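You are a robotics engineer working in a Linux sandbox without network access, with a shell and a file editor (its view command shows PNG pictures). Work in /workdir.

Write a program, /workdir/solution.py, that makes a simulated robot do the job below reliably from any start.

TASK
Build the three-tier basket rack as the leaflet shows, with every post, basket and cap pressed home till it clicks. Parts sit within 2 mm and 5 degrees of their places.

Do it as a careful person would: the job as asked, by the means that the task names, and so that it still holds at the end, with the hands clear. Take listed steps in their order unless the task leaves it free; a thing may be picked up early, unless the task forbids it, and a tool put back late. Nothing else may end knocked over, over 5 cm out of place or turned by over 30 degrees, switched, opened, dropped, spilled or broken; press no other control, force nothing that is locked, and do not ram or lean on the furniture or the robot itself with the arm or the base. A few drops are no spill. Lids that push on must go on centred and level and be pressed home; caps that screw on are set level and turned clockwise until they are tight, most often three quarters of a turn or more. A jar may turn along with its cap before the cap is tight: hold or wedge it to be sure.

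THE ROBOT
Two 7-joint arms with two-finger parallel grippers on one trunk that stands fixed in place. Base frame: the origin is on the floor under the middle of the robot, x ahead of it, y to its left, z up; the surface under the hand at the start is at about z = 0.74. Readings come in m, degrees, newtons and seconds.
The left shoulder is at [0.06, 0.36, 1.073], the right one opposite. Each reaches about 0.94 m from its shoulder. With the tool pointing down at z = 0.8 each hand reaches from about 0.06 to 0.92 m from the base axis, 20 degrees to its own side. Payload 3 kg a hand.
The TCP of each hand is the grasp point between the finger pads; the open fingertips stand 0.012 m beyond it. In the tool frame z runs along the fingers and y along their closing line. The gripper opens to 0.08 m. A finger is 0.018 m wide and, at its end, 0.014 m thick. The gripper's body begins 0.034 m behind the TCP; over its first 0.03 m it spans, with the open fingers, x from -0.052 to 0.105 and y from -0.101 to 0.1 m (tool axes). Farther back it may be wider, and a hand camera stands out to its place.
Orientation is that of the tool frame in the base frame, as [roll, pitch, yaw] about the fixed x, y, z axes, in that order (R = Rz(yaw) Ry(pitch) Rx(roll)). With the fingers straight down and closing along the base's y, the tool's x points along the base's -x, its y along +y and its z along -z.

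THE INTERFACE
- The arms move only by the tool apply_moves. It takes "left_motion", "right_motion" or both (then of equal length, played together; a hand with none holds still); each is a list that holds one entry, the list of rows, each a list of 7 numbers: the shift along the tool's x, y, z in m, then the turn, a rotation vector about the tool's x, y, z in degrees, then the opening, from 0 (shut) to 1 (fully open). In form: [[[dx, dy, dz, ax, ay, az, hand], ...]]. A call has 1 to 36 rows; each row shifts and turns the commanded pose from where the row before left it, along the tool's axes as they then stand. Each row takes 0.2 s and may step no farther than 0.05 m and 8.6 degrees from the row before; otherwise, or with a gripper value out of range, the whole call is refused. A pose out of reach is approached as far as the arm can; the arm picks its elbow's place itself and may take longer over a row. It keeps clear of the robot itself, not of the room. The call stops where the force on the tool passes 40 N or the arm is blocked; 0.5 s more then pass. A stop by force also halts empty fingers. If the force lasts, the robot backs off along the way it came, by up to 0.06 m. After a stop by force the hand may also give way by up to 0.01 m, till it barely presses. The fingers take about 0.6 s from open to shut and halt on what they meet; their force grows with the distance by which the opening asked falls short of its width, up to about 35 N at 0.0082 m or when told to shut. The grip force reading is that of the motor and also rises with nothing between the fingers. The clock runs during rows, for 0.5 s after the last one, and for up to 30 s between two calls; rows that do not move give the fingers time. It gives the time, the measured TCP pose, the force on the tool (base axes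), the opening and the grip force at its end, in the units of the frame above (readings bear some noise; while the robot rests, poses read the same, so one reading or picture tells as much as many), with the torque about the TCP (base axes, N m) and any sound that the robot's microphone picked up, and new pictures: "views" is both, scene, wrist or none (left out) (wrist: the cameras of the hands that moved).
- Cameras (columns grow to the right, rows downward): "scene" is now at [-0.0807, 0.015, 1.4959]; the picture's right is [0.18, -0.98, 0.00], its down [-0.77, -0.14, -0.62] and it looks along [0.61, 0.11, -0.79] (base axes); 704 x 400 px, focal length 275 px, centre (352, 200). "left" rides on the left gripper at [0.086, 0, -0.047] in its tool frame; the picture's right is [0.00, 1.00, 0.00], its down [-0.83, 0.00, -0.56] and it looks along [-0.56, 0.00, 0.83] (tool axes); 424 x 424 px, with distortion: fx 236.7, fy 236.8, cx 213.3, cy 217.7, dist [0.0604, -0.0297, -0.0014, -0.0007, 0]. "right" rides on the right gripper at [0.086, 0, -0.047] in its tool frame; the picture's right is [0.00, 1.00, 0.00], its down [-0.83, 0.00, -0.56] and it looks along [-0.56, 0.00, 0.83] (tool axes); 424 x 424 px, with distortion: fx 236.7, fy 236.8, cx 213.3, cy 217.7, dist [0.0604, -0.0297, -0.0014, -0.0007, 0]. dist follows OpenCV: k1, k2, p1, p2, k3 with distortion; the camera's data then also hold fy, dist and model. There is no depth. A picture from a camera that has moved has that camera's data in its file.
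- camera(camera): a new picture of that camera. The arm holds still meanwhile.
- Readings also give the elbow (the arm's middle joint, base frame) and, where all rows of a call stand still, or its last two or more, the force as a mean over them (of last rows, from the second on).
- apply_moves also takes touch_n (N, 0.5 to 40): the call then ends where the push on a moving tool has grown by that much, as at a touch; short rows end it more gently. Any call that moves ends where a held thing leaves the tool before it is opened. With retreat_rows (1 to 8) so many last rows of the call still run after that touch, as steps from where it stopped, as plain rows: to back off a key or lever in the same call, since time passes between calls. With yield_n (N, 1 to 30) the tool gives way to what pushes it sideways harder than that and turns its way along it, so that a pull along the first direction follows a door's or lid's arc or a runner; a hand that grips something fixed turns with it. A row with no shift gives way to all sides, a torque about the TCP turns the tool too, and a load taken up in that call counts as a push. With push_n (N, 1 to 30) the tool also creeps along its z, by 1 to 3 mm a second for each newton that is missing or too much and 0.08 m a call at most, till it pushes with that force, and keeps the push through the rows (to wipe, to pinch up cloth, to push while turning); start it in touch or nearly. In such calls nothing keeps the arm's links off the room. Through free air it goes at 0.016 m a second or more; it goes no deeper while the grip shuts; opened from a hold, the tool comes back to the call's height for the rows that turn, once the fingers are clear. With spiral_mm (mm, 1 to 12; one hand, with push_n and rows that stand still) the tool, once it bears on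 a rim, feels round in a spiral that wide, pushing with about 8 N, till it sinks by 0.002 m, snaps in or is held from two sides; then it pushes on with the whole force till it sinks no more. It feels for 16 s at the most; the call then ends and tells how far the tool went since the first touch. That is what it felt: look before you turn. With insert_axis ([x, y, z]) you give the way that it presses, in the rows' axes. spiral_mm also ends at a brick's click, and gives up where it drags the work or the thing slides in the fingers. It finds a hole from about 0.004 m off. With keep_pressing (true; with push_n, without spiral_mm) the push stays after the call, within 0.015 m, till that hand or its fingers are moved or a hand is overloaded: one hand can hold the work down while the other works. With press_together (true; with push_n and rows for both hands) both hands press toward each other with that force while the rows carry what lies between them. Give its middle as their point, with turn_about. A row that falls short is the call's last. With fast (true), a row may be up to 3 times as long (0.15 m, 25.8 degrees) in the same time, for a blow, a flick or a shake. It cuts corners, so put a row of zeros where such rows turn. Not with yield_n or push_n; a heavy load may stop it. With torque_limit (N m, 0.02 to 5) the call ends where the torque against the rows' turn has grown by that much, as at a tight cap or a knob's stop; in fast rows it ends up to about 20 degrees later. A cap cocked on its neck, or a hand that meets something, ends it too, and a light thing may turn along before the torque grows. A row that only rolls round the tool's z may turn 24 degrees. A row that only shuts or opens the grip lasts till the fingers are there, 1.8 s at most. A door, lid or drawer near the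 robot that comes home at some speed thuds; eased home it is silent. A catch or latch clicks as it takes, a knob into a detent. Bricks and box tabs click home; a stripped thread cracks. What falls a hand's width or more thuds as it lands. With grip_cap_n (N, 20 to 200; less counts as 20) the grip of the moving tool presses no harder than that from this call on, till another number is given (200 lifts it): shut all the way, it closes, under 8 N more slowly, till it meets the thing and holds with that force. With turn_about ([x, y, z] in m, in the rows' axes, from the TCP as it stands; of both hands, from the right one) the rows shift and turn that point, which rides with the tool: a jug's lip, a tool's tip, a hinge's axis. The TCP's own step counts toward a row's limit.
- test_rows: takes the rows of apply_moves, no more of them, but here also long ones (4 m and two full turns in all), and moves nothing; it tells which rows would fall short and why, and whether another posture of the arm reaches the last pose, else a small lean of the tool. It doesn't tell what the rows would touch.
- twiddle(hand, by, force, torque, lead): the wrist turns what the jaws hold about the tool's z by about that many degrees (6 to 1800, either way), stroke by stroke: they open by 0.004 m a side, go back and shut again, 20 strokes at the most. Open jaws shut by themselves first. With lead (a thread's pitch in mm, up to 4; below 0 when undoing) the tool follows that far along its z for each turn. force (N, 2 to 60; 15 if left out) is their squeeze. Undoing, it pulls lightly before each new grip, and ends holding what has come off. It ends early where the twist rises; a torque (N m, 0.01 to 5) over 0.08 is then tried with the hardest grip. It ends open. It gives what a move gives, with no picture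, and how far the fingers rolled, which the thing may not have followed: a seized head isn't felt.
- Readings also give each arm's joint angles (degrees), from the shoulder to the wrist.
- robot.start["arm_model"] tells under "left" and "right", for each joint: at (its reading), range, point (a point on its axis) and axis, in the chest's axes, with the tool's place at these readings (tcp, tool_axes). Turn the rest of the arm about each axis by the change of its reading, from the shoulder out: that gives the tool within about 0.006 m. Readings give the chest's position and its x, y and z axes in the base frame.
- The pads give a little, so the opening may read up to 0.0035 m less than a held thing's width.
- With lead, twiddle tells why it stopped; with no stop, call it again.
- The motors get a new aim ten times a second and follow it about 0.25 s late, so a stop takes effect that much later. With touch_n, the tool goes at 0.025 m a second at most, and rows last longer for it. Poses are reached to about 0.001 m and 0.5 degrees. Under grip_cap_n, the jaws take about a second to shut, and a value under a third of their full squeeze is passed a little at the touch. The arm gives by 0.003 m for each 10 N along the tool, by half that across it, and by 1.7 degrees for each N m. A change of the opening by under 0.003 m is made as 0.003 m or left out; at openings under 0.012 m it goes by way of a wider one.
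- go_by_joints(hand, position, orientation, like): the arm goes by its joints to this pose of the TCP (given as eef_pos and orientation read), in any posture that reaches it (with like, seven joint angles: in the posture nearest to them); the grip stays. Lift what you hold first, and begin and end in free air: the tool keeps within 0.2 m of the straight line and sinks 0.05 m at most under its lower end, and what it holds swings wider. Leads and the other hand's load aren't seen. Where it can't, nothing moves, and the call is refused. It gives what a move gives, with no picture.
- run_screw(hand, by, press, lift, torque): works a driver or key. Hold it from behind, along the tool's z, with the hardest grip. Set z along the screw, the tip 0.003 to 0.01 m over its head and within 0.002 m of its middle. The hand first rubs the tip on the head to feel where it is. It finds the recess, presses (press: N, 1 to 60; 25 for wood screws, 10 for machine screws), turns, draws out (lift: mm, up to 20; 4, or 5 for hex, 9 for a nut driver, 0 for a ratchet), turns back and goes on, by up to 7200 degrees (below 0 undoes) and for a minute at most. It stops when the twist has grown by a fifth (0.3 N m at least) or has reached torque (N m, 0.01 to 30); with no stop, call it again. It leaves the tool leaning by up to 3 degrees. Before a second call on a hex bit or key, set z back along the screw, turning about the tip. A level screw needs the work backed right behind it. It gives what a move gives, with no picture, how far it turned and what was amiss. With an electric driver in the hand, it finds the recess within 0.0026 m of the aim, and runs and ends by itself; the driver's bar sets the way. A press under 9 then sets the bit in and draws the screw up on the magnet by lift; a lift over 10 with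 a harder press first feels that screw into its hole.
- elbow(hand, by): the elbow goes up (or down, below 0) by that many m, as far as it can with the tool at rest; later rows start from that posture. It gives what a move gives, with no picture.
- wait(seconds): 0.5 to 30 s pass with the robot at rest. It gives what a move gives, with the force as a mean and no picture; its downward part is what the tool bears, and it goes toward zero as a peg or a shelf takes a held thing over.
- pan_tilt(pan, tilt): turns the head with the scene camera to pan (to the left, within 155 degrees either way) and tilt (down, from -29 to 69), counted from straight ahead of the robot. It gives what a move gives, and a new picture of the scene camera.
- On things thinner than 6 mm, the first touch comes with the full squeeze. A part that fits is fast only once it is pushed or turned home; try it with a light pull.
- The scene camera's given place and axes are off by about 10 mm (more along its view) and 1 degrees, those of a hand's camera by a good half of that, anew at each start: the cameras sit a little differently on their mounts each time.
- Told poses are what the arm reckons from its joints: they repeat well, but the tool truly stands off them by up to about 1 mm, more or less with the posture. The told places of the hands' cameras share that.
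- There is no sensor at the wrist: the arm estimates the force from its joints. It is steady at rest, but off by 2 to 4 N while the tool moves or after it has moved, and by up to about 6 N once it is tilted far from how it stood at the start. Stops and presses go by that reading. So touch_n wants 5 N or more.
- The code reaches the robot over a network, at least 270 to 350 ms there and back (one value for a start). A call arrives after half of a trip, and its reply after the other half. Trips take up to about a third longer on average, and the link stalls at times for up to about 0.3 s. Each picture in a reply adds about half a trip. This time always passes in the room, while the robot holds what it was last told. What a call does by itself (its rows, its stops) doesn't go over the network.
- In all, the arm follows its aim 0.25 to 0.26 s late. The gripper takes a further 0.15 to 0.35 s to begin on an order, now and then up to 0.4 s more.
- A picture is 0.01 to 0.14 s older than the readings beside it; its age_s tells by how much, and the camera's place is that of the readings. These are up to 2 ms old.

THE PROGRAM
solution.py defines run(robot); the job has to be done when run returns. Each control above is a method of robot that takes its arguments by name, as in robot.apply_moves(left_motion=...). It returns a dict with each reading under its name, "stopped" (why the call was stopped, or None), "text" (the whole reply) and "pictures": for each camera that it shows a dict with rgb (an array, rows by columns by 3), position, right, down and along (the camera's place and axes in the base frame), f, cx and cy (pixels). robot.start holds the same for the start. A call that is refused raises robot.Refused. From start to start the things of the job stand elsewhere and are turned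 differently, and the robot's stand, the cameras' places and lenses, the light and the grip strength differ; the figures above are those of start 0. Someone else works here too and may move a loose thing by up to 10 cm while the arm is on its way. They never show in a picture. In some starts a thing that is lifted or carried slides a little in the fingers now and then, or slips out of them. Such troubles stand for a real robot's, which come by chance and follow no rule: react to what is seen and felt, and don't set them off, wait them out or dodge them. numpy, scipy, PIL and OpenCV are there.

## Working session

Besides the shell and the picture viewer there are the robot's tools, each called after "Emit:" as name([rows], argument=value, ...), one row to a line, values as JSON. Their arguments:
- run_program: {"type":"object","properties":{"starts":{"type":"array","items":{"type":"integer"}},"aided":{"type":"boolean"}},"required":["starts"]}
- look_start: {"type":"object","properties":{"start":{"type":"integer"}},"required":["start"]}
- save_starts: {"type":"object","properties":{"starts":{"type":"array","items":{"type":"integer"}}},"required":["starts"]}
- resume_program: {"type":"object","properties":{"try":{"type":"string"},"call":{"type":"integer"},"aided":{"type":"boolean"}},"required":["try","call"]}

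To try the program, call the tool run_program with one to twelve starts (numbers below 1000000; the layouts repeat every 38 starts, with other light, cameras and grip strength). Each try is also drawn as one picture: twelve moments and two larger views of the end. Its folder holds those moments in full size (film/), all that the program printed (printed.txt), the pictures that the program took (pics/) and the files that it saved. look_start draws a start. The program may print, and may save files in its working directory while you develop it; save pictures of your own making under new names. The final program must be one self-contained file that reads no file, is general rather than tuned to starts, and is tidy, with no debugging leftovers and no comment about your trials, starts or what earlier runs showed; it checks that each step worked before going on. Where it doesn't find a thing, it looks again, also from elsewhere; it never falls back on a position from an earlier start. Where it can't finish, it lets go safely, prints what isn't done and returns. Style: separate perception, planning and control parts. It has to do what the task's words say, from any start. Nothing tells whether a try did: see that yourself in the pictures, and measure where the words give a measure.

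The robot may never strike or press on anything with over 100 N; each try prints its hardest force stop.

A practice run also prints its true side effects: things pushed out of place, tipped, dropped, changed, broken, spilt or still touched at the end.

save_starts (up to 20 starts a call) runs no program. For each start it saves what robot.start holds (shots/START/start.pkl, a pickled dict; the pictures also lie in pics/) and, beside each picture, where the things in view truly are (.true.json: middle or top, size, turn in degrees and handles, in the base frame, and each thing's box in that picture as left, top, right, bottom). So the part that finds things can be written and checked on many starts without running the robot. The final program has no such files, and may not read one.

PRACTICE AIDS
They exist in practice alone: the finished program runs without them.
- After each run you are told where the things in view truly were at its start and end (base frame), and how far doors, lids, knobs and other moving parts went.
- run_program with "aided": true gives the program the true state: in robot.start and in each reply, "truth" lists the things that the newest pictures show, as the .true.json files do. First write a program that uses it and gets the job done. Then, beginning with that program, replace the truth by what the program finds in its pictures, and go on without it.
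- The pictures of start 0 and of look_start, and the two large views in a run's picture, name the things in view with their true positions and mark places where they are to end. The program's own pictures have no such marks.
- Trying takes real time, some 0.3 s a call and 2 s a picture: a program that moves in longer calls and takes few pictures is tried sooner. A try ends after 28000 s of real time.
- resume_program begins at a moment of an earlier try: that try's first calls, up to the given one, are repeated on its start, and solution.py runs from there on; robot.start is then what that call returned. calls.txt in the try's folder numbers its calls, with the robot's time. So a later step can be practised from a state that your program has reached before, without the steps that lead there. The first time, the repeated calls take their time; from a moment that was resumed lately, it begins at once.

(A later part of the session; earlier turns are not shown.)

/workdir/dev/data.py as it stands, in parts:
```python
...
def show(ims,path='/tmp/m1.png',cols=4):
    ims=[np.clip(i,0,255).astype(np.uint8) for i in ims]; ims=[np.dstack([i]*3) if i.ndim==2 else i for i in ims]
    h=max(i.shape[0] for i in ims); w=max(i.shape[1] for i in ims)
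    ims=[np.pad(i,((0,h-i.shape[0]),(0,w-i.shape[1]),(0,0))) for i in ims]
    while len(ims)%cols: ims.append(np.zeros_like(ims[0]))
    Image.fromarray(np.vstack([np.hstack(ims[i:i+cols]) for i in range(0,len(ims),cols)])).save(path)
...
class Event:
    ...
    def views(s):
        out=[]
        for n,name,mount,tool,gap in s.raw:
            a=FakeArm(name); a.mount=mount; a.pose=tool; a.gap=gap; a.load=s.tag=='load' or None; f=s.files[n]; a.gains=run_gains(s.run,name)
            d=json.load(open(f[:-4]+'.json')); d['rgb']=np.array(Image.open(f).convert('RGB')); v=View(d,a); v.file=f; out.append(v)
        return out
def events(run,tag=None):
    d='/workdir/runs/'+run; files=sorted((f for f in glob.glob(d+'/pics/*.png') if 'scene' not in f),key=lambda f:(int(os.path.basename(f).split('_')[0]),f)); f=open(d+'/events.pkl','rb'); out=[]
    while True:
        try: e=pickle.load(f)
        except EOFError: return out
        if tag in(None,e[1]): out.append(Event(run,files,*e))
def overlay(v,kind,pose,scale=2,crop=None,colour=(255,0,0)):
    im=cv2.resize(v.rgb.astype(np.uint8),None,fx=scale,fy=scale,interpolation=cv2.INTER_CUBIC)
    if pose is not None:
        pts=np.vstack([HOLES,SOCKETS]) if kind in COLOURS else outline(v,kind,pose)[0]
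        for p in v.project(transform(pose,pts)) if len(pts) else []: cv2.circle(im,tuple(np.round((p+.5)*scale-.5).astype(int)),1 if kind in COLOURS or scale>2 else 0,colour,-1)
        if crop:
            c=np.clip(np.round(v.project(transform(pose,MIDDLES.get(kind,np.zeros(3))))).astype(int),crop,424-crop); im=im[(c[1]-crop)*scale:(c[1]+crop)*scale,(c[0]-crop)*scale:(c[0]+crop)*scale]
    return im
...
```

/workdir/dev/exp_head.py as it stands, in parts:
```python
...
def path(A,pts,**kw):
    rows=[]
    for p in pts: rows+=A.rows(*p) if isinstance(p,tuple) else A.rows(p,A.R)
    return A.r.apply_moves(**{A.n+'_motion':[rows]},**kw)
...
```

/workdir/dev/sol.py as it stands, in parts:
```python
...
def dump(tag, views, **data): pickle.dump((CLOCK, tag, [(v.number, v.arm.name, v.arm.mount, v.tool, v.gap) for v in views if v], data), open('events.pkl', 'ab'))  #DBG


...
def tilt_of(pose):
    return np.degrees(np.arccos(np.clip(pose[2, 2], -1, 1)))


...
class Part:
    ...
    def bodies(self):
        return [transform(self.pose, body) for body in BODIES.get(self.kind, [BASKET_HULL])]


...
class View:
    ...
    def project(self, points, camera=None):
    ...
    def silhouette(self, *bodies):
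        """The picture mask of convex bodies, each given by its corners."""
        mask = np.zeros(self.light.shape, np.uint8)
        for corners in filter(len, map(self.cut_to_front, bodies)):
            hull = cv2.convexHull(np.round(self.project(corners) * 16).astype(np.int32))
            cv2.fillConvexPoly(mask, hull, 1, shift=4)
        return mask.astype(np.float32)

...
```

```bash
cd /workdir/runs; grep -n "survey\|DROP\|TROUBLE\|pick cap\|pick div\|fallen fits divider\|stock" 045_start245/log.txt | awk '$2>=700' | cut -c1-150 | head -70; cat 045_start245/printed.txt | tail -12
```

```text
197:  729 pick cap (486.1 156.1 741.5 | -0.1 -0.5 0.0)
206:  756 TROUBLE the cap slipped out of the fingers
209:  795 survey {'post': 0, 'cap': 0, 'divider': 2, 'blue': 0, 'pink': 0, 'yellow': 0} table 0.7402 edge 0.399
216:  831 stock {'post': 0, 'cap': 3, 'divider': 2, 'blue': 0, 'pink': 0, 'yellow': 0}
217:  831 pick cap (489.5 155.5 746.7 | -32.7 -60.8 24.6)
229:  861 TROUBLE the cap slipped out of the fingers
232:  897 survey {'post': 0, 'cap': 0, 'divider': 2, 'blue': 0, 'pink': 0, 'yellow': 0} table 0.7402 edge 0.399
239:  937 stock {'post': 0, 'cap': 3, 'divider': 2, 'blue': 0, 'pink': 0, 'yellow': 0}
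240:  937 pick cap (437.6 263.6 741.3 | -0.1 -0.2 0.0)
252:  978 pick cap (690.1 344.7 749.2 | 0.1 0.2 -60.1)
272: 1041 pick cap (473.4 -193.3 761.9 | 144.8 29.9 92.5)
290: 1091 TROUBLE the cap slipped out of the fingers
300: 1150 survey {'post': 0, 'cap': 0, 'divider': 1, 'blue': 0, 'pink': 0, 'yellow': 0} table 0.7402 edge 0.399
302: 1163    fallen fits divider [(0.18, 82, 97), (0.19, 82, 94), (0.17, 82, 103), (0.16, 81, 90)]
310: 1236 stock {'post': 0, 'cap': 1, 'divider': 1, 'blue': 0, 'pink': 0, 'yellow': 0}
311: 1236 pick cap (639.6 -512.6 751.5 | -88.7 -9.9 -0.2)
321: 1271    fallen fits divider [(0.19, 95, -44), (0.23, 90, -139), (0.23, 91, 41), (0.24, 87, 56)]
323: 1271 pick cap (686.7 -302.5 749.0 | -0.2 0.6 -0.0)
327: 1274 TROUBLE the cap is not where it was
332: 1316 survey {'post': 0, 'cap': 0, 'divider': 1, 'blue': 0, 'pink': 0, 'yellow': 0} table 0.7402 edge 0.399
335: 1326    fallen fits divider [(0.19, 98, -35), (0.23, 87, -140), (0.21, 100, -91), (0.19, 96, -46)]
346: 1405 stock {'post': 0, 'cap': 1, 'divider': 1, 'blue': 0, 'pink': 0, 'yellow': 0}
347: 1405 pick cap (688.5 -305.2 748.9 | 0.2 -0.0 -0.0)
383: 1504 TROUBLE the cap does not go into its socket
384: 1506 pick cap (705.5 -300.4 749.2 | -0.1 0.2 60.0)
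428: 1643 TROUBLE the cap does not go into its socket
433: 1684 survey {'post': 0, 'cap': 0, 'divider': 1, 'blue': 0, 'pink': 0, 'yellow': 0} table 0.7402 edge 0.399
436: 1694    fallen fits divider [(0.26, 88, 113), (0.3, 105, -63), (0.26, 88, 113), (0.27, 97, -77)]
443: 1756 stock {'post': 0, 'cap': 1, 'divider': 1, 'blue': 0, 'pink': 0, 'yellow': 0}
444: 1756 pick cap (656.9 -300.0 773.1 | 180.0 0.4 -0.0)
457: 1825 pick cap (661.1 330.7 749.3 | 0.2 -0.0 -59.7)
491: 1938 TROUBLE no cap was found
494: 1978 survey {'post': 0, 'cap': 0, 'divider': 1, 'blue': 0, 'pink': 0, 'yellow': 0} table 0.7402 edge 0.399
505: 2058 stock {'post': 0, 'cap': 0, 'divider': 1, 'blue': 0, 'pink': 0, 'yellow': 0}
506: 2058 TROUBLE no cap was found
510: 2099 survey {'post': 0, 'cap': 0, 'divider': 1, 'blue': 0, 'pink': 0, 'yellow': 0} table 0.7402 edge 0.399
519: 2178 stock {'post': 0, 'cap': 0, 'divider': 1, 'blue': 0, 'pink': 0, 'yellow': 0}
520: 2178 TROUBLE no cap was found
523: 2220 survey {'post': 0, 'cap': 0, 'divider': 1, 'blue': 0, 'pink': 0, 'yellow': 0} table 0.7402 edge 0.399
532: 2297 stock {'post': 0, 'cap': 0, 'divider': 1, 'blue': 0, 'pink': 0, 'yellow': 0}
533: 2297 TROUBLE no cap was found
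537: 2339 survey {'post': 0, 'cap': 0, 'divider': 1, 'blue': 0, 'pink': 0, 'yellow': 0} table 0.7402 edge 0.399
546: 2418 stock {'post': 0, 'cap': 0, 'divider': 1, 'blue': 0, 'pink': 0, 'yellow': 0}
547: 2418 TROUBLE no cap was found
550: 2460 survey {'post': 0, 'cap': 0, 'divider': 1, 'blue': 0, 'pink': 0, 'yellow': 0} table 0.7402 edge 0.399
559: 2537 stock {'post': 0, 'cap': 0, 'divider': 1, 'blue': 0, 'pink': 0, 'yellow': 0}
560: 2537 TROUBLE no cap was found
563: 2580 survey {'post': 0, 'cap': 0, 'divider': 1, 'blue': 0, 'pink': 0, 'yellow': 0} table 0.7402 edge 0.399
572: 2657 stock {'post': 0, 'cap': 0, 'divider': 1, 'blue': 0, 'pink': 0, 'yellow': 0}
573: 2657 TROUBLE no cap was found
576: 2700 survey {'post': 0, 'cap': 0, 'divider': 1, 'blue': 0, 'pink': 0, 'yellow': 0} table 0.7402 edge 0.399
586: 2780 stock {'post': 0, 'cap': 0, 'divider': 1, 'blue': 0, 'pink': 0, 'yellow': 0}
587: 2780 TROUBLE no cap was found
Trying again: the cap is not where it was.
Trying again: the cap does not go into its socket.
Trying again: the cap does not go into its socket.
Trying again: no cap was found.
Trying again: no cap was found.
Trying again: no cap was found.
Trying again: no cap was found.
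Trying again: no cap was found.
Trying again: no cap was found.
Trying again: no cap was found.
Trying again: no cap was found.
Not done: cap, divider, divider.
```

View /workdir/runs/045_start245/film.png

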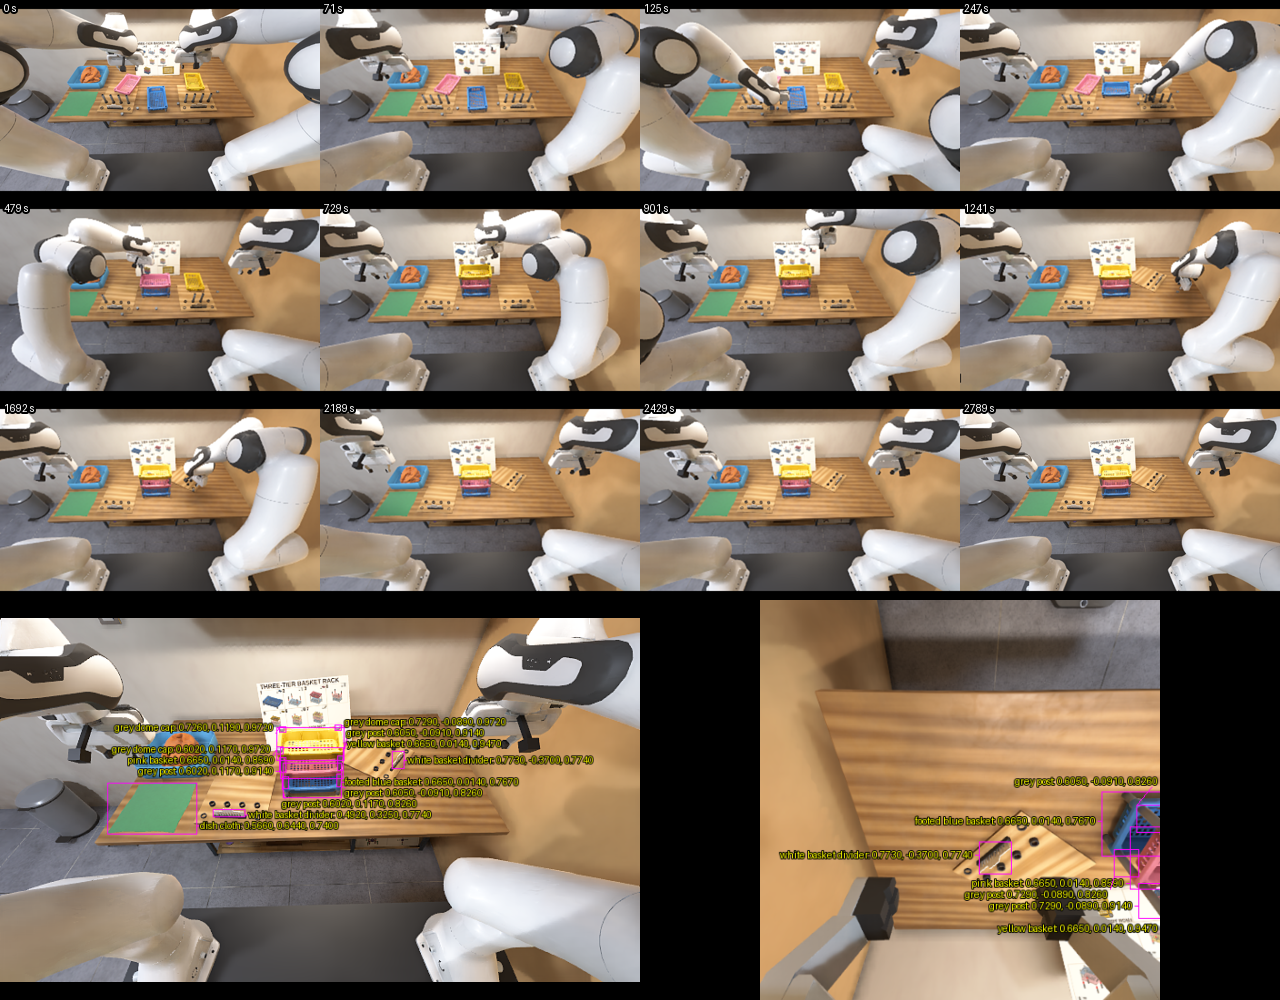

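```bash
cd /workdir/runs; awk '$1>=895 && $1<=1092' 045_start245/log.txt | grep -v "posts\|slide\|elbow\|  rack\|poke" | cut -c1-250 | grep -v "^ *9[4-9]\|^ 10[0-3]"; cat /workdir/dev/data.py | head -80; cat /workdir/dev/src/30_arm.py
```

```text
  897    spots [0.99, 0.98, 0.45, 0.44, 0.37, 0.37, 0.36, 0.35, 0.33, 0.33, 0.32, 0.3]
  897 survey {'post': 0, 'cap': 0, 'divider': 2, 'blue': 0, 'pink': 0, 'yellow': 0} table 0.7402 edge 0.399
  913    cap fits [(0.89, 0, 0.7493), (0.28, 1, 0.7485), (1.0, 0, 0.7467), (1.03, 180, 0.7715), (1.39, 1, 0.7412), (1.05, 1, 0.7402), (2.01, 0, 0.7413), (1.23, 180, 0.7652), (1.29, 67, 0.7486), (1.24, 64, 0.748), (1.02, 132, 0.7676), (0.97, 133, 0.76
  913    spot [0.435 0.261 0.74 ] ('cap', '(437.6 263.6 741.3 | -0.1 -0.2 0.0)')
  927    cap fits [(0.9, 1, 0.7404), (0.6, 0, 0.7397), (1.3, 1, 0.7392), (0.88, 179, 0.7649), (1.8, 93, 0.752), (1.75, 78, 0.7496), (1.82, 87, 0.7511), (1.44, 136, 0.7604), (1.42, 133, 0.7596)]
  927    spot [ 0.639 -0.501  0.74 ] ('cap', '(640.2 -512.6 751.1 | -86.9 -9.8 1.3)')
  937    cap fits [(1.07, 0, 0.7497), (0.06, 0, 0.749), (0.83, 0, 0.7482), (0.88, 180, 0.7719), (0.76, 0, 0.7386), (0.59, 1, 0.7393), (0.93, 0, 0.739), (0.5, 179, 0.7648), (1.42, 135, 0.7619), (1.38, 135, 0.7618), (1.17, 139, 0.7611), (1.09, 137, 0.7
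  937    spot [ 0.474 -0.186  0.749] ('cap', '(473.4 -193.3 761.9 | 144.8 29.9 92.5)')
  937 stock {'post': 0, 'cap': 3, 'divider': 2, 'blue': 0, 'pink': 0, 'yellow': 0}
  937 pick cap (437.6 263.6 741.3 | -0.1 -0.2 0.0)
  937    grasp left set down 14.23 [  0. -18.   0.] 0.095
 1041 pick cap (473.4 -193.3 761.9 | 144.8 29.9 92.5)
 1041    grasp right set down 15.59 [-33. -18.  -0.] 0.155
 1059    untwist left [-163.3, 37.6, 151.3, 142.3, -18.1, 72.4, -1.3]
 1072    follow [(0.57, array([ 0.0009,  0.0002, -0.0002])), (0.43, array([0., 0., 0.]))]
 1072    locate cap (473.4 -193.3 761.9 | 144.8 29.9 92.5) -> (474.3 -193.1 761.7 | 144.8 29.8 92.5)
 1078    grip cap 0.0232 [-2.2, 1.0, 1.1]
 1080    held 0.21 (12.2 0.0 6.6 | 0.0 -26.7 0.0) -> (12.6 -0.3 6.6 | 0.0 -26.8 -0.0)
 1080    load not seen
 1080 put aside right (690.0 -300.0 773.2 | 180.0 0.0 -150.0) [30. 27. -0.]
 1087    off 4 0.7 1.2 (640.4 -268.6 828.5 | -180.0 -14.5 -167.1) [-143.6, -38.2, 150.0, 105.4, 20.8, 57.7, -16.0]
 1091    STOP stopped in row 3 (right hand): the held thing left the tool; the commanded pose is now the measured one (699.4 -294.1 790.3 | 179.7 -27.0 -150.0) 0.0
 1091 TROUBLE the cap slipped out of the fingers
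import sys,pickle,json,glob,os,time
sys.path.insert(0,'/workdir/dev')
from sol import *
from PIL import Image
np.set_printoptions(precision=4,suppress=True,linewidth=170)
class FakeArm:
    def __init__(s,name): s.name=name; s.mount=np.zeros(6); s.side=SIDES[name]; s.load=None; s.gains=None
CT=frame((.086,0,-.047),Rotation.from_matrix(np.column_stack([[0,1,0],[-0.8261,0,-0.5635],[-0.5635,0,0.8261]])).as_rotvec())
def picview(f,arm,gap=.08):
    d=json.load(open(f[:-4]+'.json')); d['rgb']=np.array(Image.open(f).convert('RGB'))
    told=frame(d['position'],Rotation.from_matrix(np.column_stack([d['right'],d['down'],d['along']])).as_rotvec())
    arm.pose=told@inverse(CT); arm.gap=gap; v=View(d,arm); v.file=f; return v
def truth(s): return json.load(open(f'/workdir/shots/{s%38}/pics/000_scene.true.json'))['things']
STARTS=[6,11,23,4,7,13,16,22,28,31,34]
def load(s,calibrated=True):
    arms={n:FakeArm(n) for n in SIDES}; out=[]
    if calibrated and os.path.exists(f'/tmp/mount{s}.pkl'):
        m=pickle.load(open(f'/tmp/mount{s}.pkl','rb'))
        for n in arms: arms[n].mount=m[n]
    d=glob.glob(f'/workdir/runs/01[78]_start{s}')[0]
    files=sorted(f for f in glob.glob(d+'/pics/*.png') if 'scene' not in f)
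    if os.path.exists(d+'/views.pkl'): tags=[x[0] for x in pickle.load(open(d+'/views.pkl','rb'))]
    else: tags=[l.split()[2] for l in open(d+'/printed.txt') if l.startswith('SHOT')]
    for f,t in zip(files,['start']*2+tags):
        v=picview(f,arms['left' if 'left' in f else 'right']); v.tag=t; out.append(v)
    return arms,out
def true_basket(s,c):
    t=[t for t in truth(s) if t['name'].endswith(c+' basket')][0]
    return level_frame((*t['centre'][:2],.751),t['yaw']),t['tilt']
def show(ims,path='/tmp/m1.png',cols=4):
    ims=[np.clip(i,0,255).astype(np.uint8) for i in ims]; ims=[np.dstack([i]*3) if i.ndim==2 else i for i in ims]
    h=max(i.shape[0] for i in ims); w=max(i.shape[1] for i in ims)
    ims=[np.pad(i,((0,h-i.shape[0]),(0,w-i.shape[1]),(0,0))) for i in ims]
    while len(ims)%cols: ims.append(np.zeros_like(ims[0]))
    Image.fromarray(np.vstack([np.hstack(ims[i:i+cols]) for i in range(0,len(ims),cols)])).save(path)
def unplain(x):
    if isinstance(x,list): return [unplain(i) for i in x]
    if isinstance(x,tuple) and len(x)==2 and isinstance(x[0],str) and x[0] in('World','Part'): return {'World':World,'Part':Part}[x[0]](**{k:unplain(v) for k,v in x[1].items() if k!='site'})
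    return x
@functools.lru_cache(None)
def run_gains(run,name):
    if 'white_balance' not in globals(): return None
    for f in sorted(glob.glob(f'/workdir/runs/{run}/pics/*_{name}.png'),key=lambda f:int(os.path.basename(f).split('_')[0])):
        g=white_balance(np.array(Image.open(f).convert('RGB'),np.float32))
        if g is not None: return g
class Event:
    def __init__(s,run,files,clock,tag,views,data):
        s.run,s.files,s.clock,s.tag,s.raw=run,files,clock,tag,views; s.__dict__.update({k:unplain(v) for k,v in data.items()})
    @property
    def views(s):
        out=[]
        for n,name,mount,tool,gap in s.raw:
            a=FakeArm(name); a.mount=mount; a.pose=tool; a.gap=gap; a.load=s.tag=='load' or None; f=s.files[n]; a.gains=run_gains(s.run,name)
            d=json.load(open(f[:-4]+'.json')); d['rgb']=np.array(Image.open(f).convert('RGB')); v=View(d,a); v.file=f; out.append(v)
        return out
def events(run,tag=None):
    d='/workdir/runs/'+run; files=sorted((f for f in glob.glob(d+'/pics/*.png') if 'scene' not in f),key=lambda f:(int(os.path.basename(f).split('_')[0]),f)); f=open(d+'/events.pkl','rb'); out=[]
    while True:
        try: e=pickle.load(f)
        except EOFError: return out
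        if tag in(None,e[1]): out.append(Event(run,files,*e))
def overlay(v,kind,pose,scale=2,crop=None,colour=(255,0,0)):
    im=cv2.resize(v.rgb.astype(np.uint8),None,fx=scale,fy=scale,interpolation=cv2.INTER_CUBIC)
    if pose is not None:
        pts=np.vstack([HOLES,SOCKETS]) if kind in COLOURS else outline(v,kind,pose)[0]
        for p in v.project(transform(pose,pts)) if len(pts) else []: cv2.circle(im,tuple(np.round((p+.5)*scale-.5).astype(int)),1 if kind in COLOURS or scale>2 else 0,colour,-1)
        if crop:
            c=np.clip(np.round(v.project(transform(pose,MIDDLES.get(kind,np.zeros(3))))).astype(int),crop,424-crop); im=im[(c[1]-crop)*scale:(c[1]+crop)*scale,(c[0]-crop)*scale:(c[0]+crop)*scale]
    return im
def ring_overlay(im,v,rack,scale):
    for s in SOCKETS:
        for p in v.project(transform(rack,rings([(.0078,0)],24)+s)): cv2.circle(im,tuple(np.round((p+.5)*scale-.5).astype(int)),0 if scale<4 else 1,(0,255,0),-1)
    return im
def top_down(w,part=None,tools=(),extra=(),centre=None,half=.26,px=400,title=''):
    c=(part.middle if centre is None else np.asarray(centre))[:2]; im=np.full((px,px,3),235,np.uint8); k=px/2/half
    P=lambda p:(int(px/2-(p[1]-c[1])*k),int(px/2-(p[0]-c[0])*k))
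    cv2.line(im,P((w.front_edge,-2)),P((w.front_edge,2)),(0,0,0),1)
    for b in w.boards: cv2.fillConvexPoly(im,cv2.convexHull(np.array([P(p) for p in transform(b,np.pad(box(BOARD_LOW,BOARD_HIGH),((0,0),(0,1))))])),(220,190,140))
    pts=w.obstacles([part]); 
    for p in pts[np.argsort(pts[:,2])]: h=np.clip((p[2]-w.table)/.16,0,1); cv2.circle(im,P(p),2,(int(120*(1-h)),int(200*(1-h)),int(120+135*h)),-1)
# ======================================================================================
# Control: one arm
# ======================================================================================

class Trouble(Exception):
    """A step did not work out as planned."""


class Missing(Trouble):
    """A thing is not where it was thought to be, so the table has to be looked at again."""


class Arm:
    """Turns target poses into rows, and keeps track of the pose that was last commanded."""

    MAX_ROWS = 36

    def __init__(self, robot, name):
        self.robot, self.name, self.side = robot, name, SIDES[name]
        self.mount = np.zeros(6)                        # how the hand camera sits off its told place
        self.gains = None                               # and its white balance
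        self.load = None                                # the held part, posed in the tool frame
        self.held_gap = 0.0
        self.taken_at = None                            # the tool's pose when it picked that part up
        self.clicks = 0
        self.read(robot.start)
        self.aim = self.pose.copy()
        self.opening = min(self.gap, FULL_GAP)

    def read(self, reply):
        self.pose = frame(reply[self.name + '_eef_pos'])
        angles = reply[self.name + '_orientation']
        self.pose[:3, :3] = Rotation.from_euler('xyz', angles, degrees=True).as_matrix()
        self.gap = reply[self.name + '_finger_gap']
        self.joints, self.elbow = reply[self.name + '_joint angles'], reply[self.name + '_elbow']
        self.stopped = reply['stopped']
        self.clicks += 'snap' in str(reply.get('heard'))
        global CLOCK; CLOCK = reply['clock']  #DBG
        self.force = reply[self.name + '_ft_force']  #DBG
        if reply.get('heard'): log('   heard', reply['heard'])  #DBG
        if self.stopped and 'as much as was asked' not in self.stopped: log('   STOP', self.stopped, fmt(self.pose), self.gap)  #DBG
        extra = [l for l in reply['text'].split('\n') if l and not l.startswith(('clock', 'left', 'right', 'chest', 'head', 'stopped', 'heard', 'truth'))]  #DBG
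        if extra and reply['clock'] > 0: log('   TEXT', str(extra)[:300])  #DBG

    def look(self):
        return View(self.robot.camera(camera=self.name)['pictures'][self.name], self)

    def rows(self, poses):
        moves = [inverse(before) @ after for before, after in zip([self.aim, *poses], poses)]
        return np.array([[*move[:3, 3], *Rotation.from_matrix(move[:3, :3]).as_rotvec(degrees=True), self.opening / FULL_GAP]
                         for move in moves])

    def would_fall_short(self, poses):
        verdict = self.robot.test_rows(**{self.name + '_motion': [self.rows(poses).tolist()]})
        if 'would fall short' in verdict['text']: log('   SHORT', verdict['text'][:200], fmt(poses[0]))  #DBG
        return 'would fall short' in verdict['text']

    def send(self, poses, **options):
        """Plays one row for each pose. False if the robot stopped it."""
        for part in np.array_split(self.rows(poses), -(-len(poses) // self.MAX_ROWS)):
            self.read(self.robot.apply_moves(**{self.name + '_motion': [part.tolist()]}, **options))
            if self.stopped:
                break
        self.aim = (self.pose if self.stopped else poses[-1]).copy()
        if self.load and self.gap < self.held_gap - min(0.008, 0.6 * self.held_gap):
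            kind, self.load = self.load.kind, None
            raise Missing(f'the {name_of(kind)} slipped out of the fingers')
        return not self.stopped

    def move(self, *goals, step=0.042, pivot=(0, 0, 0)):
        """Goes through the goals in free air; a long way is gone in stages, with an eye on the elbow."""
        poses = [pose for start, goal in zip([self.aim, *goals], goals)
                 for pose in tool_path(self.name, start, goal, step, pivot=pivot)]
        far = len(poses) > 8 or difference(self.aim, poses[-1])[0] > 0.075
        while poses:
            stages = -(-len(poses) // (3 if self.awkward() else 11)) if far else 1
            count = -(-len(poses) // stages)
            count = 1 if far and self.would_fall_short(poses[:count]) else count
            stage, poses = poses[:count], poses[count:]
            arrived = self.send(stage + stage[-1:])
            if far:
                self.raise_elbow()
            if not arrived:
                raise Missing(f'the {self.name} arm met something on its way')
            distance, angle = difference(self.aim, self.pose)
            if distance > 0.002 or angle > 1: log('   off', len(poses), round(distance * 1e3, 1), round(angle, 1), fmt(self.aim), self.joints)  #DBG
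            if distance > 0.001 or angle > 0.6:
                self.aim = self.pose.copy()
                poses = poses and tool_path(self.name, self.aim, poses[0], step, pivot=pivot) + poses[1:]
            if distance > (0.025 if poses else 0.008) or angle > (12 if poses else 4):
                raise Trouble(f'the {self.name} arm fell short of its goal')

    def twist(self):
        """How far the upper arm is turned about itself."""
        return abs(self.joints[2])

    def awkward(self):
        """Whether the arm is in a posture from which the elbow may swing out fast."""
        return self.twist() > 45 or elbow_swing(self.name, self.pose, self.elbow) > 0.055

    def raise_elbow(self):
        """Brings back an elbow that has swung aside, where it could meet the wall."""
        for _ in range(3):
            swing = elbow_swing(self.name, self.pose, self.elbow)
            if -0.12 < swing < 0.05 or stretch(self.name, self.pose) < 0.26:
                return
            self.read(self.robot.elbow(hand=self.name, by=0.2))
            log('   elbow', self.name, round(swing, 2), '->', round(elbow_swing(self.name, self.pose, self.elbow), 2), np.round(self.joints[:3]))  #DBG
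            if abs(elbow_swing(self.name, self.pose, self.elbow) - swing) < 0.01:
                return

    def untwist(self):
        """Takes up the easy posture again if the upper arm has turned over."""
        if self.twist() > 70:
            log('   untwist', self.name, self.joints)  #DBG
            angles = Rotation.from_matrix(self.aim[:3, :3]).as_euler('xyz', degrees=True)
            with contextlib.suppress(self.robot.Refused):
                self.read(self.robot.go_by_joints(hand=self.name, position=self.aim[:3, 3].tolist(),
                                                  orientation=angles.tolist(), like=easy_joints(self.name, self.aim)))
            self.aim = self.pose.copy()

    def approach(self, goal, pivot=(0, 0, 0)):
        """Comes down onto the goal, making up on the way for what the arm trails its aim by."""
        self.move(shifted(goal, 0.008 * UP), step=0.02, pivot=pivot)
        self.aim = self.pose.copy()
        self.move(goal, step=0.004, pivot=pivot)

    def feel(self, goal, force, step=0.0015):
        """Goes straight to the goal until the push has grown by the force. True at such a touch."""
        start = self.aim
        if self.send(tool_path(self.name, start, goal, step), touch_n=force):
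            return False
        way = unit(goal[:3, 3] - start[:3, 3])
        self.aim = shifted(start, way * (way @ (self.pose[:3, 3] - start[:3, 3])))
        return True

    def push_down(self, depth, force, step=0.0015):
        return self.feel(shifted(self.aim, -depth * UP), force, step)

    def press_till_click(self, depth, forces):
        """Pushes down with one force after the other. True once a click was heard."""
        clicks = self.clicks
        for force in forces:
            if self.clicks == clicks:
                self.push_down(depth, force, step=0.002)
                log('   press', force, fmt(self.pose), self.gap)  #DBG
        return self.clicks > clicks

    def wipe(self, shift, force):
        """Moves along what the fingers touch, pressing on it with the force."""
        self.send(tool_path(self.name, self.aim, shifted(self.aim, shift), 0.003), push_n=force)
        self.aim = self.pose.copy()

    def rise(self, height, step=0.02):
        self.move(shifted(self.aim, height * UP), step=step)

    def wiggle(self, radius, turn, heights):
        """Goes round a widening spiral, turning to and fro, between two heights over the present one.

        That lets a held basket drop onto its posts, or come free of them.
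        """
        centre, u = self.aim[:3, 3], np.linspace(0, 1, 31)
        radii, angles = radius * np.r_[np.minimum(1, 1.2 * u), 0], 6 * np.pi * np.r_[u, 0]
        shifts = np.column_stack([radii * np.cos(angles), radii * np.sin(angles), np.linspace(*heights, 32)])
        self.send([level_frame(centre + shift, yaw) @ frame(-centre) @ self.aim
                   for shift, yaw in zip(shifts, turn * np.sin(2 * angles / 3))])

    def rock_down(self, z, force):
        """Lowers a held plate to the height z, turning it to and fro so that it finds its way."""
        start, rows = self.aim, np.arange(max(6, int((self.aim[2, 3] - z) / 0.0005)))[::-1]
        if not self.send([at_height(start, z + 0.0005 * row) @ frame(rotvec=np.radians(2) * np.sin(row * np.pi / 3) * UP)
                          for row in rows], touch_n=force):
            self.send([at_height(start, self.aim[2, 3])])

    def wait(self, seconds):
        self.read(self.robot.wait(seconds=seconds))

    def set_opening(self, opening):
        self.opening = opening
        self.send([self.aim] * 3)

    def grip(self, part, width):
        """Shuts the fingers on a part of this width. True if they hold it."""
        self.set_opening(0.0)
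        log('   grip', part.kind, self.gap, self.force)  #DBG
        if not max(width - 0.005, 0.0003) < self.gap < width + 0.004:
            return False
        self.load, self.held_gap = Part(part.kind, inverse(self.pose) @ part.pose), self.gap
        self.taken_at = self.pose.copy()
        return True

    def release(self):
        """Opens the fingers, and returns the part that they held."""
        part, self.load = Part(self.load.kind, self.pose @ self.load.pose), None
        self.set_opening(self.held_gap + 0.018)
        return part
```

```bash
cd /workdir/dev; cat > /tmp/t1.py <<'EOF'
from data import *
ims=[]
for e in events('045_start245'):
    if e.tag=='spot' and 930<e.clock<940:
        for v in e.views: ims.append(overlay(v,'cap',e.result.pose,4,50))
    if e.tag=='locate' and 1060<e.clock<1080:
        for v in e.views: ims.append(overlay(v,'cap',e.result,4,50))
    if e.tag=='load' and 1078<e.clock<1090:
        for v in e.views: ims.append(overlay(v,'cap',None,1))
show(ims,cols=4)
EOF
./py -W ignore /tmp/t1.py
```

```text
(no output)
```

View /tmp/m1.png

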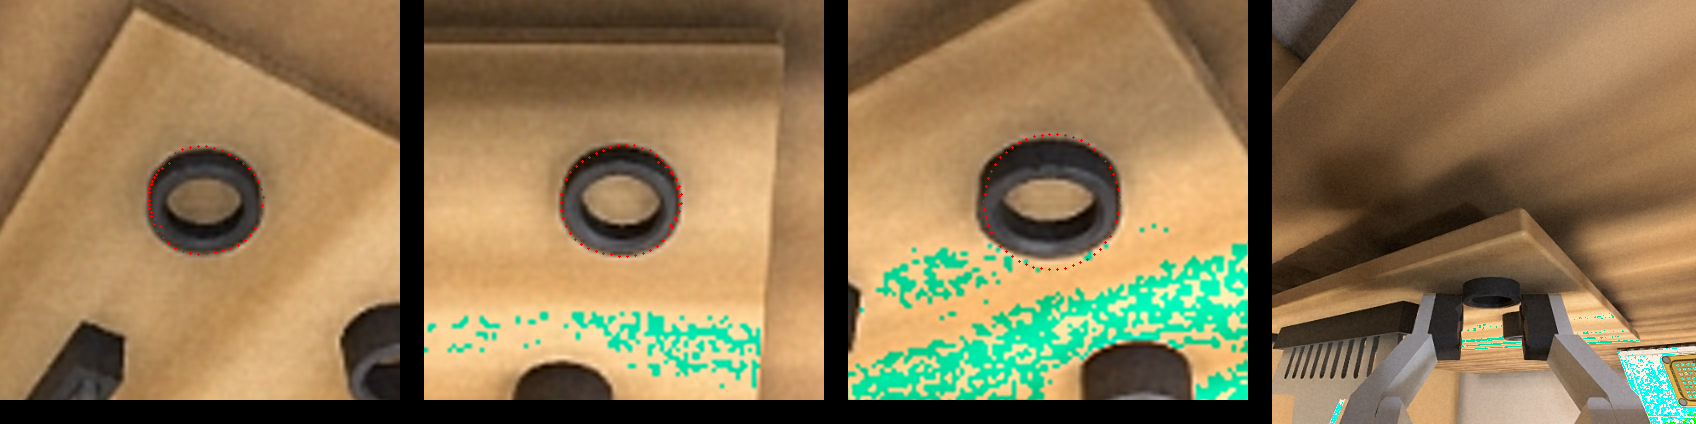

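```bash
cd /workdir/dev; sed -n 1,125p src/10_view.py; sed -n 14,48p src/12_parts.py; cat ../runs/04[1-5]_*/log.txt | grep "grip cap" | awk '{print $4}' | sort | uniq -c | awk '{printf "%s:%s ", $2,$1}'; sed -i 's/cv2.resize(v.rgb.astype(np.uint8)/cv2.resize(np.clip(v.rgb,0,255).astype(np.uint8)/' data.py
```

```text
# ======================================================================================
# Perception: pictures
# ======================================================================================

WOOD_RATIOS = np.array([0.277, -0.388])                 # the logarithms of its red and its blue over its green


def ramp(values, low, high):
    return np.clip((values - low) / (high - low), 0, 1)


def blur(image, sigma):
    return cv2.GaussianBlur(image, (0, 0), sigma)


def finger_corners(gap, side):
    """Corners of the two convex pieces of a finger, its end and its strut, in the tool frame."""
    end = box((-0.010, gap / 2, -0.010), (0.010, gap / 2 + 0.015, FINGERTIP))
    strut = np.vstack([box((-0.010, gap / 2 + 0.001, -0.010), (0.010, gap / 2 + 0.017, -0.006)),
                       box((-0.012, gap / 2 + 0.004, -0.046), (0.012, gap / 2 + 0.028, -0.024))])
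    return [piece * [1, side, 1] for piece in (end, strut)]


def white_balance(rgb):
    """The channel gains that give the wood in a picture its usual colour; None if it shows too little."""
    pixels = blur(rgb, 1.0).reshape(-1, 3) + 1
    ratios = np.log(pixels[:, ::2] / pixels[:, 1:2]) - WOOD_RATIOS
    woody = (np.abs(ratios) < 0.22).all(1) & (pixels.sum(1) > 160)
    return np.exp(-np.insert(np.median(ratios[woody], 0), 1, 0)) if woody.mean() > 0.15 else None


class View:
    """A picture of a hand camera, placed with the arm's current estimate of its mount."""

    def __init__(self, picture, arm):
        self.arm, self.tool, self.gap = arm, arm.pose.copy(), arm.gap
        self.number = next(PICTURES)  #DBG
        self.rgb = np.array(picture['rgb'], np.float32)
        arm.gains = white_balance(self.rgb) if arm.gains is None else arm.gains
        self.rgb *= 1 if arm.gains is None else arm.gains
        axes = np.column_stack([picture['right'], picture['down'], picture['along']])
        self.told = frame(picture['position'], Rotation.from_matrix(axes).as_rotvec())
        self.focal = np.array([picture['f'], picture.get('fy', picture['f'])], float)
        self.centre = np.array([picture['cx'], picture['cy']], float)
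        self.distortion = np.array(picture.get('dist', np.zeros(5)), float)
        red, green, blue = np.moveaxis(self.rgb, 2, 0)
        self.light = (red + green + blue) / 3
        total = 3 * self.light + 40
        self.warmth, self.rosiness = (red - blue) / total, (red - 2 * green + blue) / total
        self.unglared = 1 - 0.65 * ramp(self.light, 165, 235)
        self.colour = np.dstack([self.warmth, self.rosiness, 0.25 * np.log(self.light + 15)])
        self.find_wood_and_grey()
        self.update()

    def find_wood_and_grey(self):
        """Soft masks of bare wood and of colourless things, with the wood as the white balance."""
        woody = (np.abs(self.warmth - 0.22) < 0.09) & (np.abs(self.rosiness) < 0.05)
        warmth, rosiness, light = (np.median(image[woody]) if woody.sum() > 2000 else usual for
                                   image, usual in ((self.warmth, 0.2), (self.rosiness, 0), (self.light, 110)))
        cooler = warmth - self.warmth
        neutral = 1 - ramp(np.abs(self.rosiness - rosiness), 0.04, 0.10)
        self.wood = neutral * (1 - ramp(np.abs(cooler), 0.08, 0.13))
        self.grey = neutral * ramp(cooler, 0.03, 0.16) * (1 - ramp(cooler, 0.28, 0.36))
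        self.pale = self.grey * ramp(self.light / light, 0.55, 1.0)

    def update(self):
        """Takes over the arm's estimate of the camera mount, and masks the fingers."""
        self.camera = self.told @ frame(self.arm.mount[:3], self.arm.mount[3:])
        self.position = self.camera[:3, 3]
        pieces = [transform(self.tool, piece) for side in (1, -1)
                  for piece in finger_corners(self.gap, side)]
        margin = 3 if self.arm.mount.any() else 31
        self.clear = 1 - cv2.dilate(self.silhouette(*pieces), np.ones((margin, margin)))

    def past(self, load):
        """This view without what a held part hides."""
        if load is None:
            return self
        view = copy.copy(self)
        hidden = self.silhouette(*(transform(self.tool, body) for body in load.bodies()))
        view.clear = self.clear * (1 - cv2.dilate(hidden, np.ones((5, 5))))
        return view

    def project(self, points, camera=None):
        camera = self.camera if camera is None else camera
        local = (np.asarray(points, float) - camera[:3, 3]) @ camera[:3, :3]
        depth = np.maximum(local[..., 2], 1e-4)
        x, y = local[..., 0] / depth, local[..., 1] / depth
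        k1, k2, p1, p2, _ = self.distortion
        r2 = np.minimum(x * x + y * y, 2.5)
        radial, inside = 1 + k1 * r2 + k2 * r2 * r2, r2 < 2.5
        u = x * radial + inside * (2 * p1 * x * y + p2 * (r2 + 2 * x * x))
        v = y * radial + inside * (p1 * (r2 + 2 * y * y) + 2 * p2 * x * y)
        return np.clip(np.stack([u, v], -1) * self.focal + self.centre, -5000, 5000)

    def rays(self, pixels):
        matrix = np.array([[self.focal[0], 0, self.centre[0]], [0, self.focal[1], self.centre[1]],
                           [0, 0, 1]])
        flat = cv2.undistortPoints(np.asarray(pixels, float).reshape(-1, 1, 2), matrix,
                                   self.distortion).reshape(-1, 2)
        return unit(np.column_stack([flat, np.ones(len(flat))]) @ self.camera[:3, :3].T)

    def on_plane(self, pixels, z):
        rays = self.rays(pixels)
        return self.position + rays * ((z - self.position[2]) / np.minimum(rays[:, 2:], -0.05))

    def sample(self, image, points):
        """The image's values where the points appear; zero outside the picture."""
        return sample_pixels(image, self.project(points))

    def sees(self, points):
        return self.sample(self.clear, points) > 0.99

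    def silhouette(self, *bodies):
        """The picture mask of convex bodies, each given by its corners."""
        mask = np.zeros(self.light.shape, np.uint8)
        for corners in filter(len, map(self.cut_to_front, bodies)):
            hull = cv2.convexHull(np.round(self.project(corners) * 16).astype(np.int32))
            cv2.fillConvexPoly(mask, hull, 1, shift=4)
        return mask.astype(np.float32)

    def cut_to_front(self, corners):
        """Points that span as much of a convex body as lies in front of the camera."""
        depth = (corners - self.position) @ self.camera[:3, 2] - 0.012
        front, back = depth > 0, depth <= 0
        sides = np.roll(pixels[order], -1, 0) - pixels[order]
        hulls.append((body[order], pixels[order], sides, unit(sides[:, ::-1] * [1, -1] + 1e-9)))
    anchors, normals = [], []
    for number, (corners, pixels, sides, outward) in enumerate(hulls):
        along = np.r_[0, np.cumsum(np.linalg.norm(sides, axis=1))]
        places = np.interp(np.linspace(0, along[-1], int(np.clip(along[-1] / 2, 8, 150)), endpoint=False),
                           along, np.arange(len(along)))
        side, part = places.astype(int), (places % 1)[:, None]
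        points = corners[side] * (1 - part) + np.roll(corners, -1, 0)[side] * part
        beside = view.project(transform(pose, points)) + 1.5 * outward[side]
        _, others, _, walls = hulls[1 - number]
        free = ((beside[:, None] - others) * walls).sum(2).max(1) > 0
        free &= (points[:, 2] >= lowest) & (sample_pixels(view.clear, beside) > 0.99)
        anchors.append(points[free])
        normals.append(outward[side][free])
    return np.vstack(anchors), np.vstack(normals)


def contrast(views, kind, pose, shifts=((0, 0, 0),), lowest=-1.0, depths=None):
    """How much greyer the silhouette is inside than outside, for each shift of the part."""
    scores, depths = [], depths or ((0.8, 1.6) if kind == 'divider' else (1.5, 3.0))
    for view in views:
        anchors, normals = outline(view, kind, pose, lowest)
        if len(anchors) > 10:
            pixels = view.project(transform(pose, anchors) + np.asarray(shifts)[:, None])
            scores.append(np.mean([sample_pixels(view.grey, pixels - depth * normals)
                                   - sample_pixels(view.grey, pixels + (depth + 0.5) * normals)
                                   for depth in depths], axis=(0, 2)))
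    return np.mean(scores, 0) if scores else np.zeros(len(shifts))


def best_shift(views, kind, pose, reach, step, lowest=-1.0):
    """The level shift of the pose that suits the pictures best, as (contrast, pose)."""
    shifts = plane_grid((-reach, -reach), (reach, reach), step).reshape(-1, 3)
    scores = contrast(views, kind, pose, shifts, lowest)
0.0:2 0.0042:1 0.0129:4 0.0132:3 0.0133:3 0.0198:1 0.0199:11 0.02:27 0.0201:19 0.0202:47 0.0203:70 0.0204:24 0.0205:30 0.0211:1 0.0215:1 0.0226:1 0.0232:1 
```

```bash
cd /workdir/dev; cat > /tmp/t2.py <<'EOF'
from data import *
import glob,pickle
rows=[]
for run in sorted(os.path.basename(d) for d in glob.glob('/workdir/runs/04[1-5]_*')+glob.glob('/workdir/runs/03[3-9]_*')):
    if not os.path.exists(f'/workdir/runs/{run}/events.pkl'): continue
    try: ev=events(run,'spot')
    except Exception as x: print(run,x); continue
    for e in ev:
        if e.result is None: continue
        try: vs=e.views
        except Exception: continue
        p=e.result; val=[]
        for v in vs:
            m=v.silhouette(*p.bodies())*v.clear
            if m.sum()>20: val.append(((v.pale*m).sum()/m.sum(),np.percentile(v.pale[m>0],80),(v.grey*m).sum()/m.sum()))
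        if val: rows.append((*np.mean(val,0),run,e.clock,p.kind,tilt_of(p.pose),p.middle))
rows.sort(key=lambda r:r[0]); pickle.dump(rows,open('/tmp/pale.pkl','wb'))
print(len(rows))
for r in rows[:30]: print(np.round(r[:3],2),r[3],round(r[4]),r[5],round(r[6]),r[7].round(3))
print(np.percentile([r[0] for r in rows],[5,10,25,50,75]))
EOF
time ./py -W ignore /tmp/t2.py
```

```text
1225
[0.04 0.07 0.51] 045_start245 937 cap 135 [ 0.48  -0.198  0.753]
[0.17 0.36 0.72] 045_start249 954 cap 89 [ 0.597 -0.085  0.751]
[0.19 0.34 0.77] 044_start236 738 cap 94 [ 0.64  -0.392  0.761]
[0.19 0.41 0.72] 045_start249 684 cap 91 [ 0.597 -0.085  0.751]
[0.21 0.36 0.81] 045_start245 1271 cap 1 [ 0.687 -0.302  0.761]
[0.22 0.4  0.73] 035_start8 662 cap 1 [ 0.733 -0.256  0.753]
[0.23 0.41 0.78] 044_start236 772 cap 89 [ 0.646 -0.389  0.761]
[0.23 0.37 0.79] 044_start236 806 cap 67 [ 0.637 -0.394  0.761]
[0.24 0.41 0.81] 045_start250 2196 cap 1 [ 0.75  -0.339  0.762]
[0.25 0.44 0.74] 035_start8 251 cap 1 [ 0.733 -0.256  0.753]
[0.26 0.51 0.65] 041_start197 163 cap 1 [ 0.673 -0.103  0.753]
[0.26 0.53 0.71] 035_start10 414 post 46 [ 0.595 -0.147  0.775]
[0.26 0.54 0.65] 039_start159 154 cap 1 [ 0.673 -0.103  0.752]
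[0.27 0.47 0.8 ] 035_start8 1003 cap 1 [ 0.733 -0.255  0.753]
[0.27 0.65 0.73] 034_start79 449 post 90 [ 0.517 -0.325  0.758]
[0.27 0.41 0.83] 041_start201 824 cap 1 [ 0.589 -0.328  0.761]
[0.27 0.41 0.73] 045_start250 2269 cap 0 [ 0.71  -0.256  0.761]
[0.28 0.51 0.81] 035_start8 748 cap 1 [ 0.733 -0.255  0.753]
[0.29 0.57 0.71] 036_start121 150 cap 0 [ 0.673 -0.104  0.753]
[0.29 0.51 0.75] 035_start8 359 cap 1 [ 0.733 -0.256  0.753]
[0.31 0.45 0.77] 045_start245 1326 cap 0 [ 0.688 -0.305  0.761]
[0.31 0.68 0.68] 034_start85 886 post 73 [ 0.792 -0.228  0.763]
[0.31 0.53 0.72] 044_start230 855 cap 1 [ 0.454 -0.333  0.761]
[0.32 0.53 0.76] 045_start250 2144 cap 88 [ 0.734 -0.296  0.761]
[0.32 0.51 0.73] 036_start121 1012 cap 1 [ 0.737 -0.242  0.761]
[0.32 0.54 0.81] 045_start245 1694 cap 180 [ 0.657 -0.3    0.761]
[0.32 0.53 0.73] 036_start121 810 cap 1 [ 0.736 -0.242  0.762]
[0.33 0.57 0.66] 034_start91 1258 cap 0 [ 0.641 -0.272  0.762]
[0.33 0.66 0.71] 034_start84 1693 post 93 [ 0.68  -0.269  0.76 ]
[0.33 0.55 0.74] 036_start121 1217 cap 1 [ 0.737 -0.242  0.761]
[0.3887 0.4623 0.5735 0.6589 0.7394]
real	0m40.813s
user	0m36.903s
sys	0m2.083s
```

```bash
cd /workdir/dev; cat ../runs/04[1-5]_*/log.txt | grep "  grip " | awk '{k=$3; v=$4; if(v>0.03)k=k"W"; if(v>m[k])m[k]=v} END{for(k in m)print k,m[k]}'; cat > /tmp/t1.py <<'EOF'
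from data import *
ims=[]
for run,p in (('045_start264',(0.508,0.257,0.774)),('045_start266',(0.536,-0.1,0.774)),('045_start254',(0.675,-0.023,0.948)),('045_start261',(0.665,-0.097,0.938))):
    c=[]
    for e in events(run):
        if e.tag in('spot','nook') and e.clock>(760 if '266' not in run and '254' not in run else 1065):
            for n,name,mount,tool,gap in e.raw: pass
            if np.linalg.norm(tool[:2,3]-p[:2])<.1: c.append(e)
    print(run,len(c))
    for v in c[0].views[:2]:
        q=np.clip(v.project(np.array(p)).round().astype(int),100,324)
        ims.append(cv2.resize(np.clip(v.rgb,0,255)[q[1]-100:q[1]+100,q[0]-100:q[0]+100],None,fx=1.7,fy=1.7))
show(ims,cols=4)
EOF
./py -W ignore /tmp/t1.py
```

```text
divider 0.0023
cap 0.0232
yellow 0.0144
pink 0.0144
dividerW 0.036
post 0.0165
blue 0.0145
045_start264 30
045_start266 82
045_start254 12
045_start261 6
```

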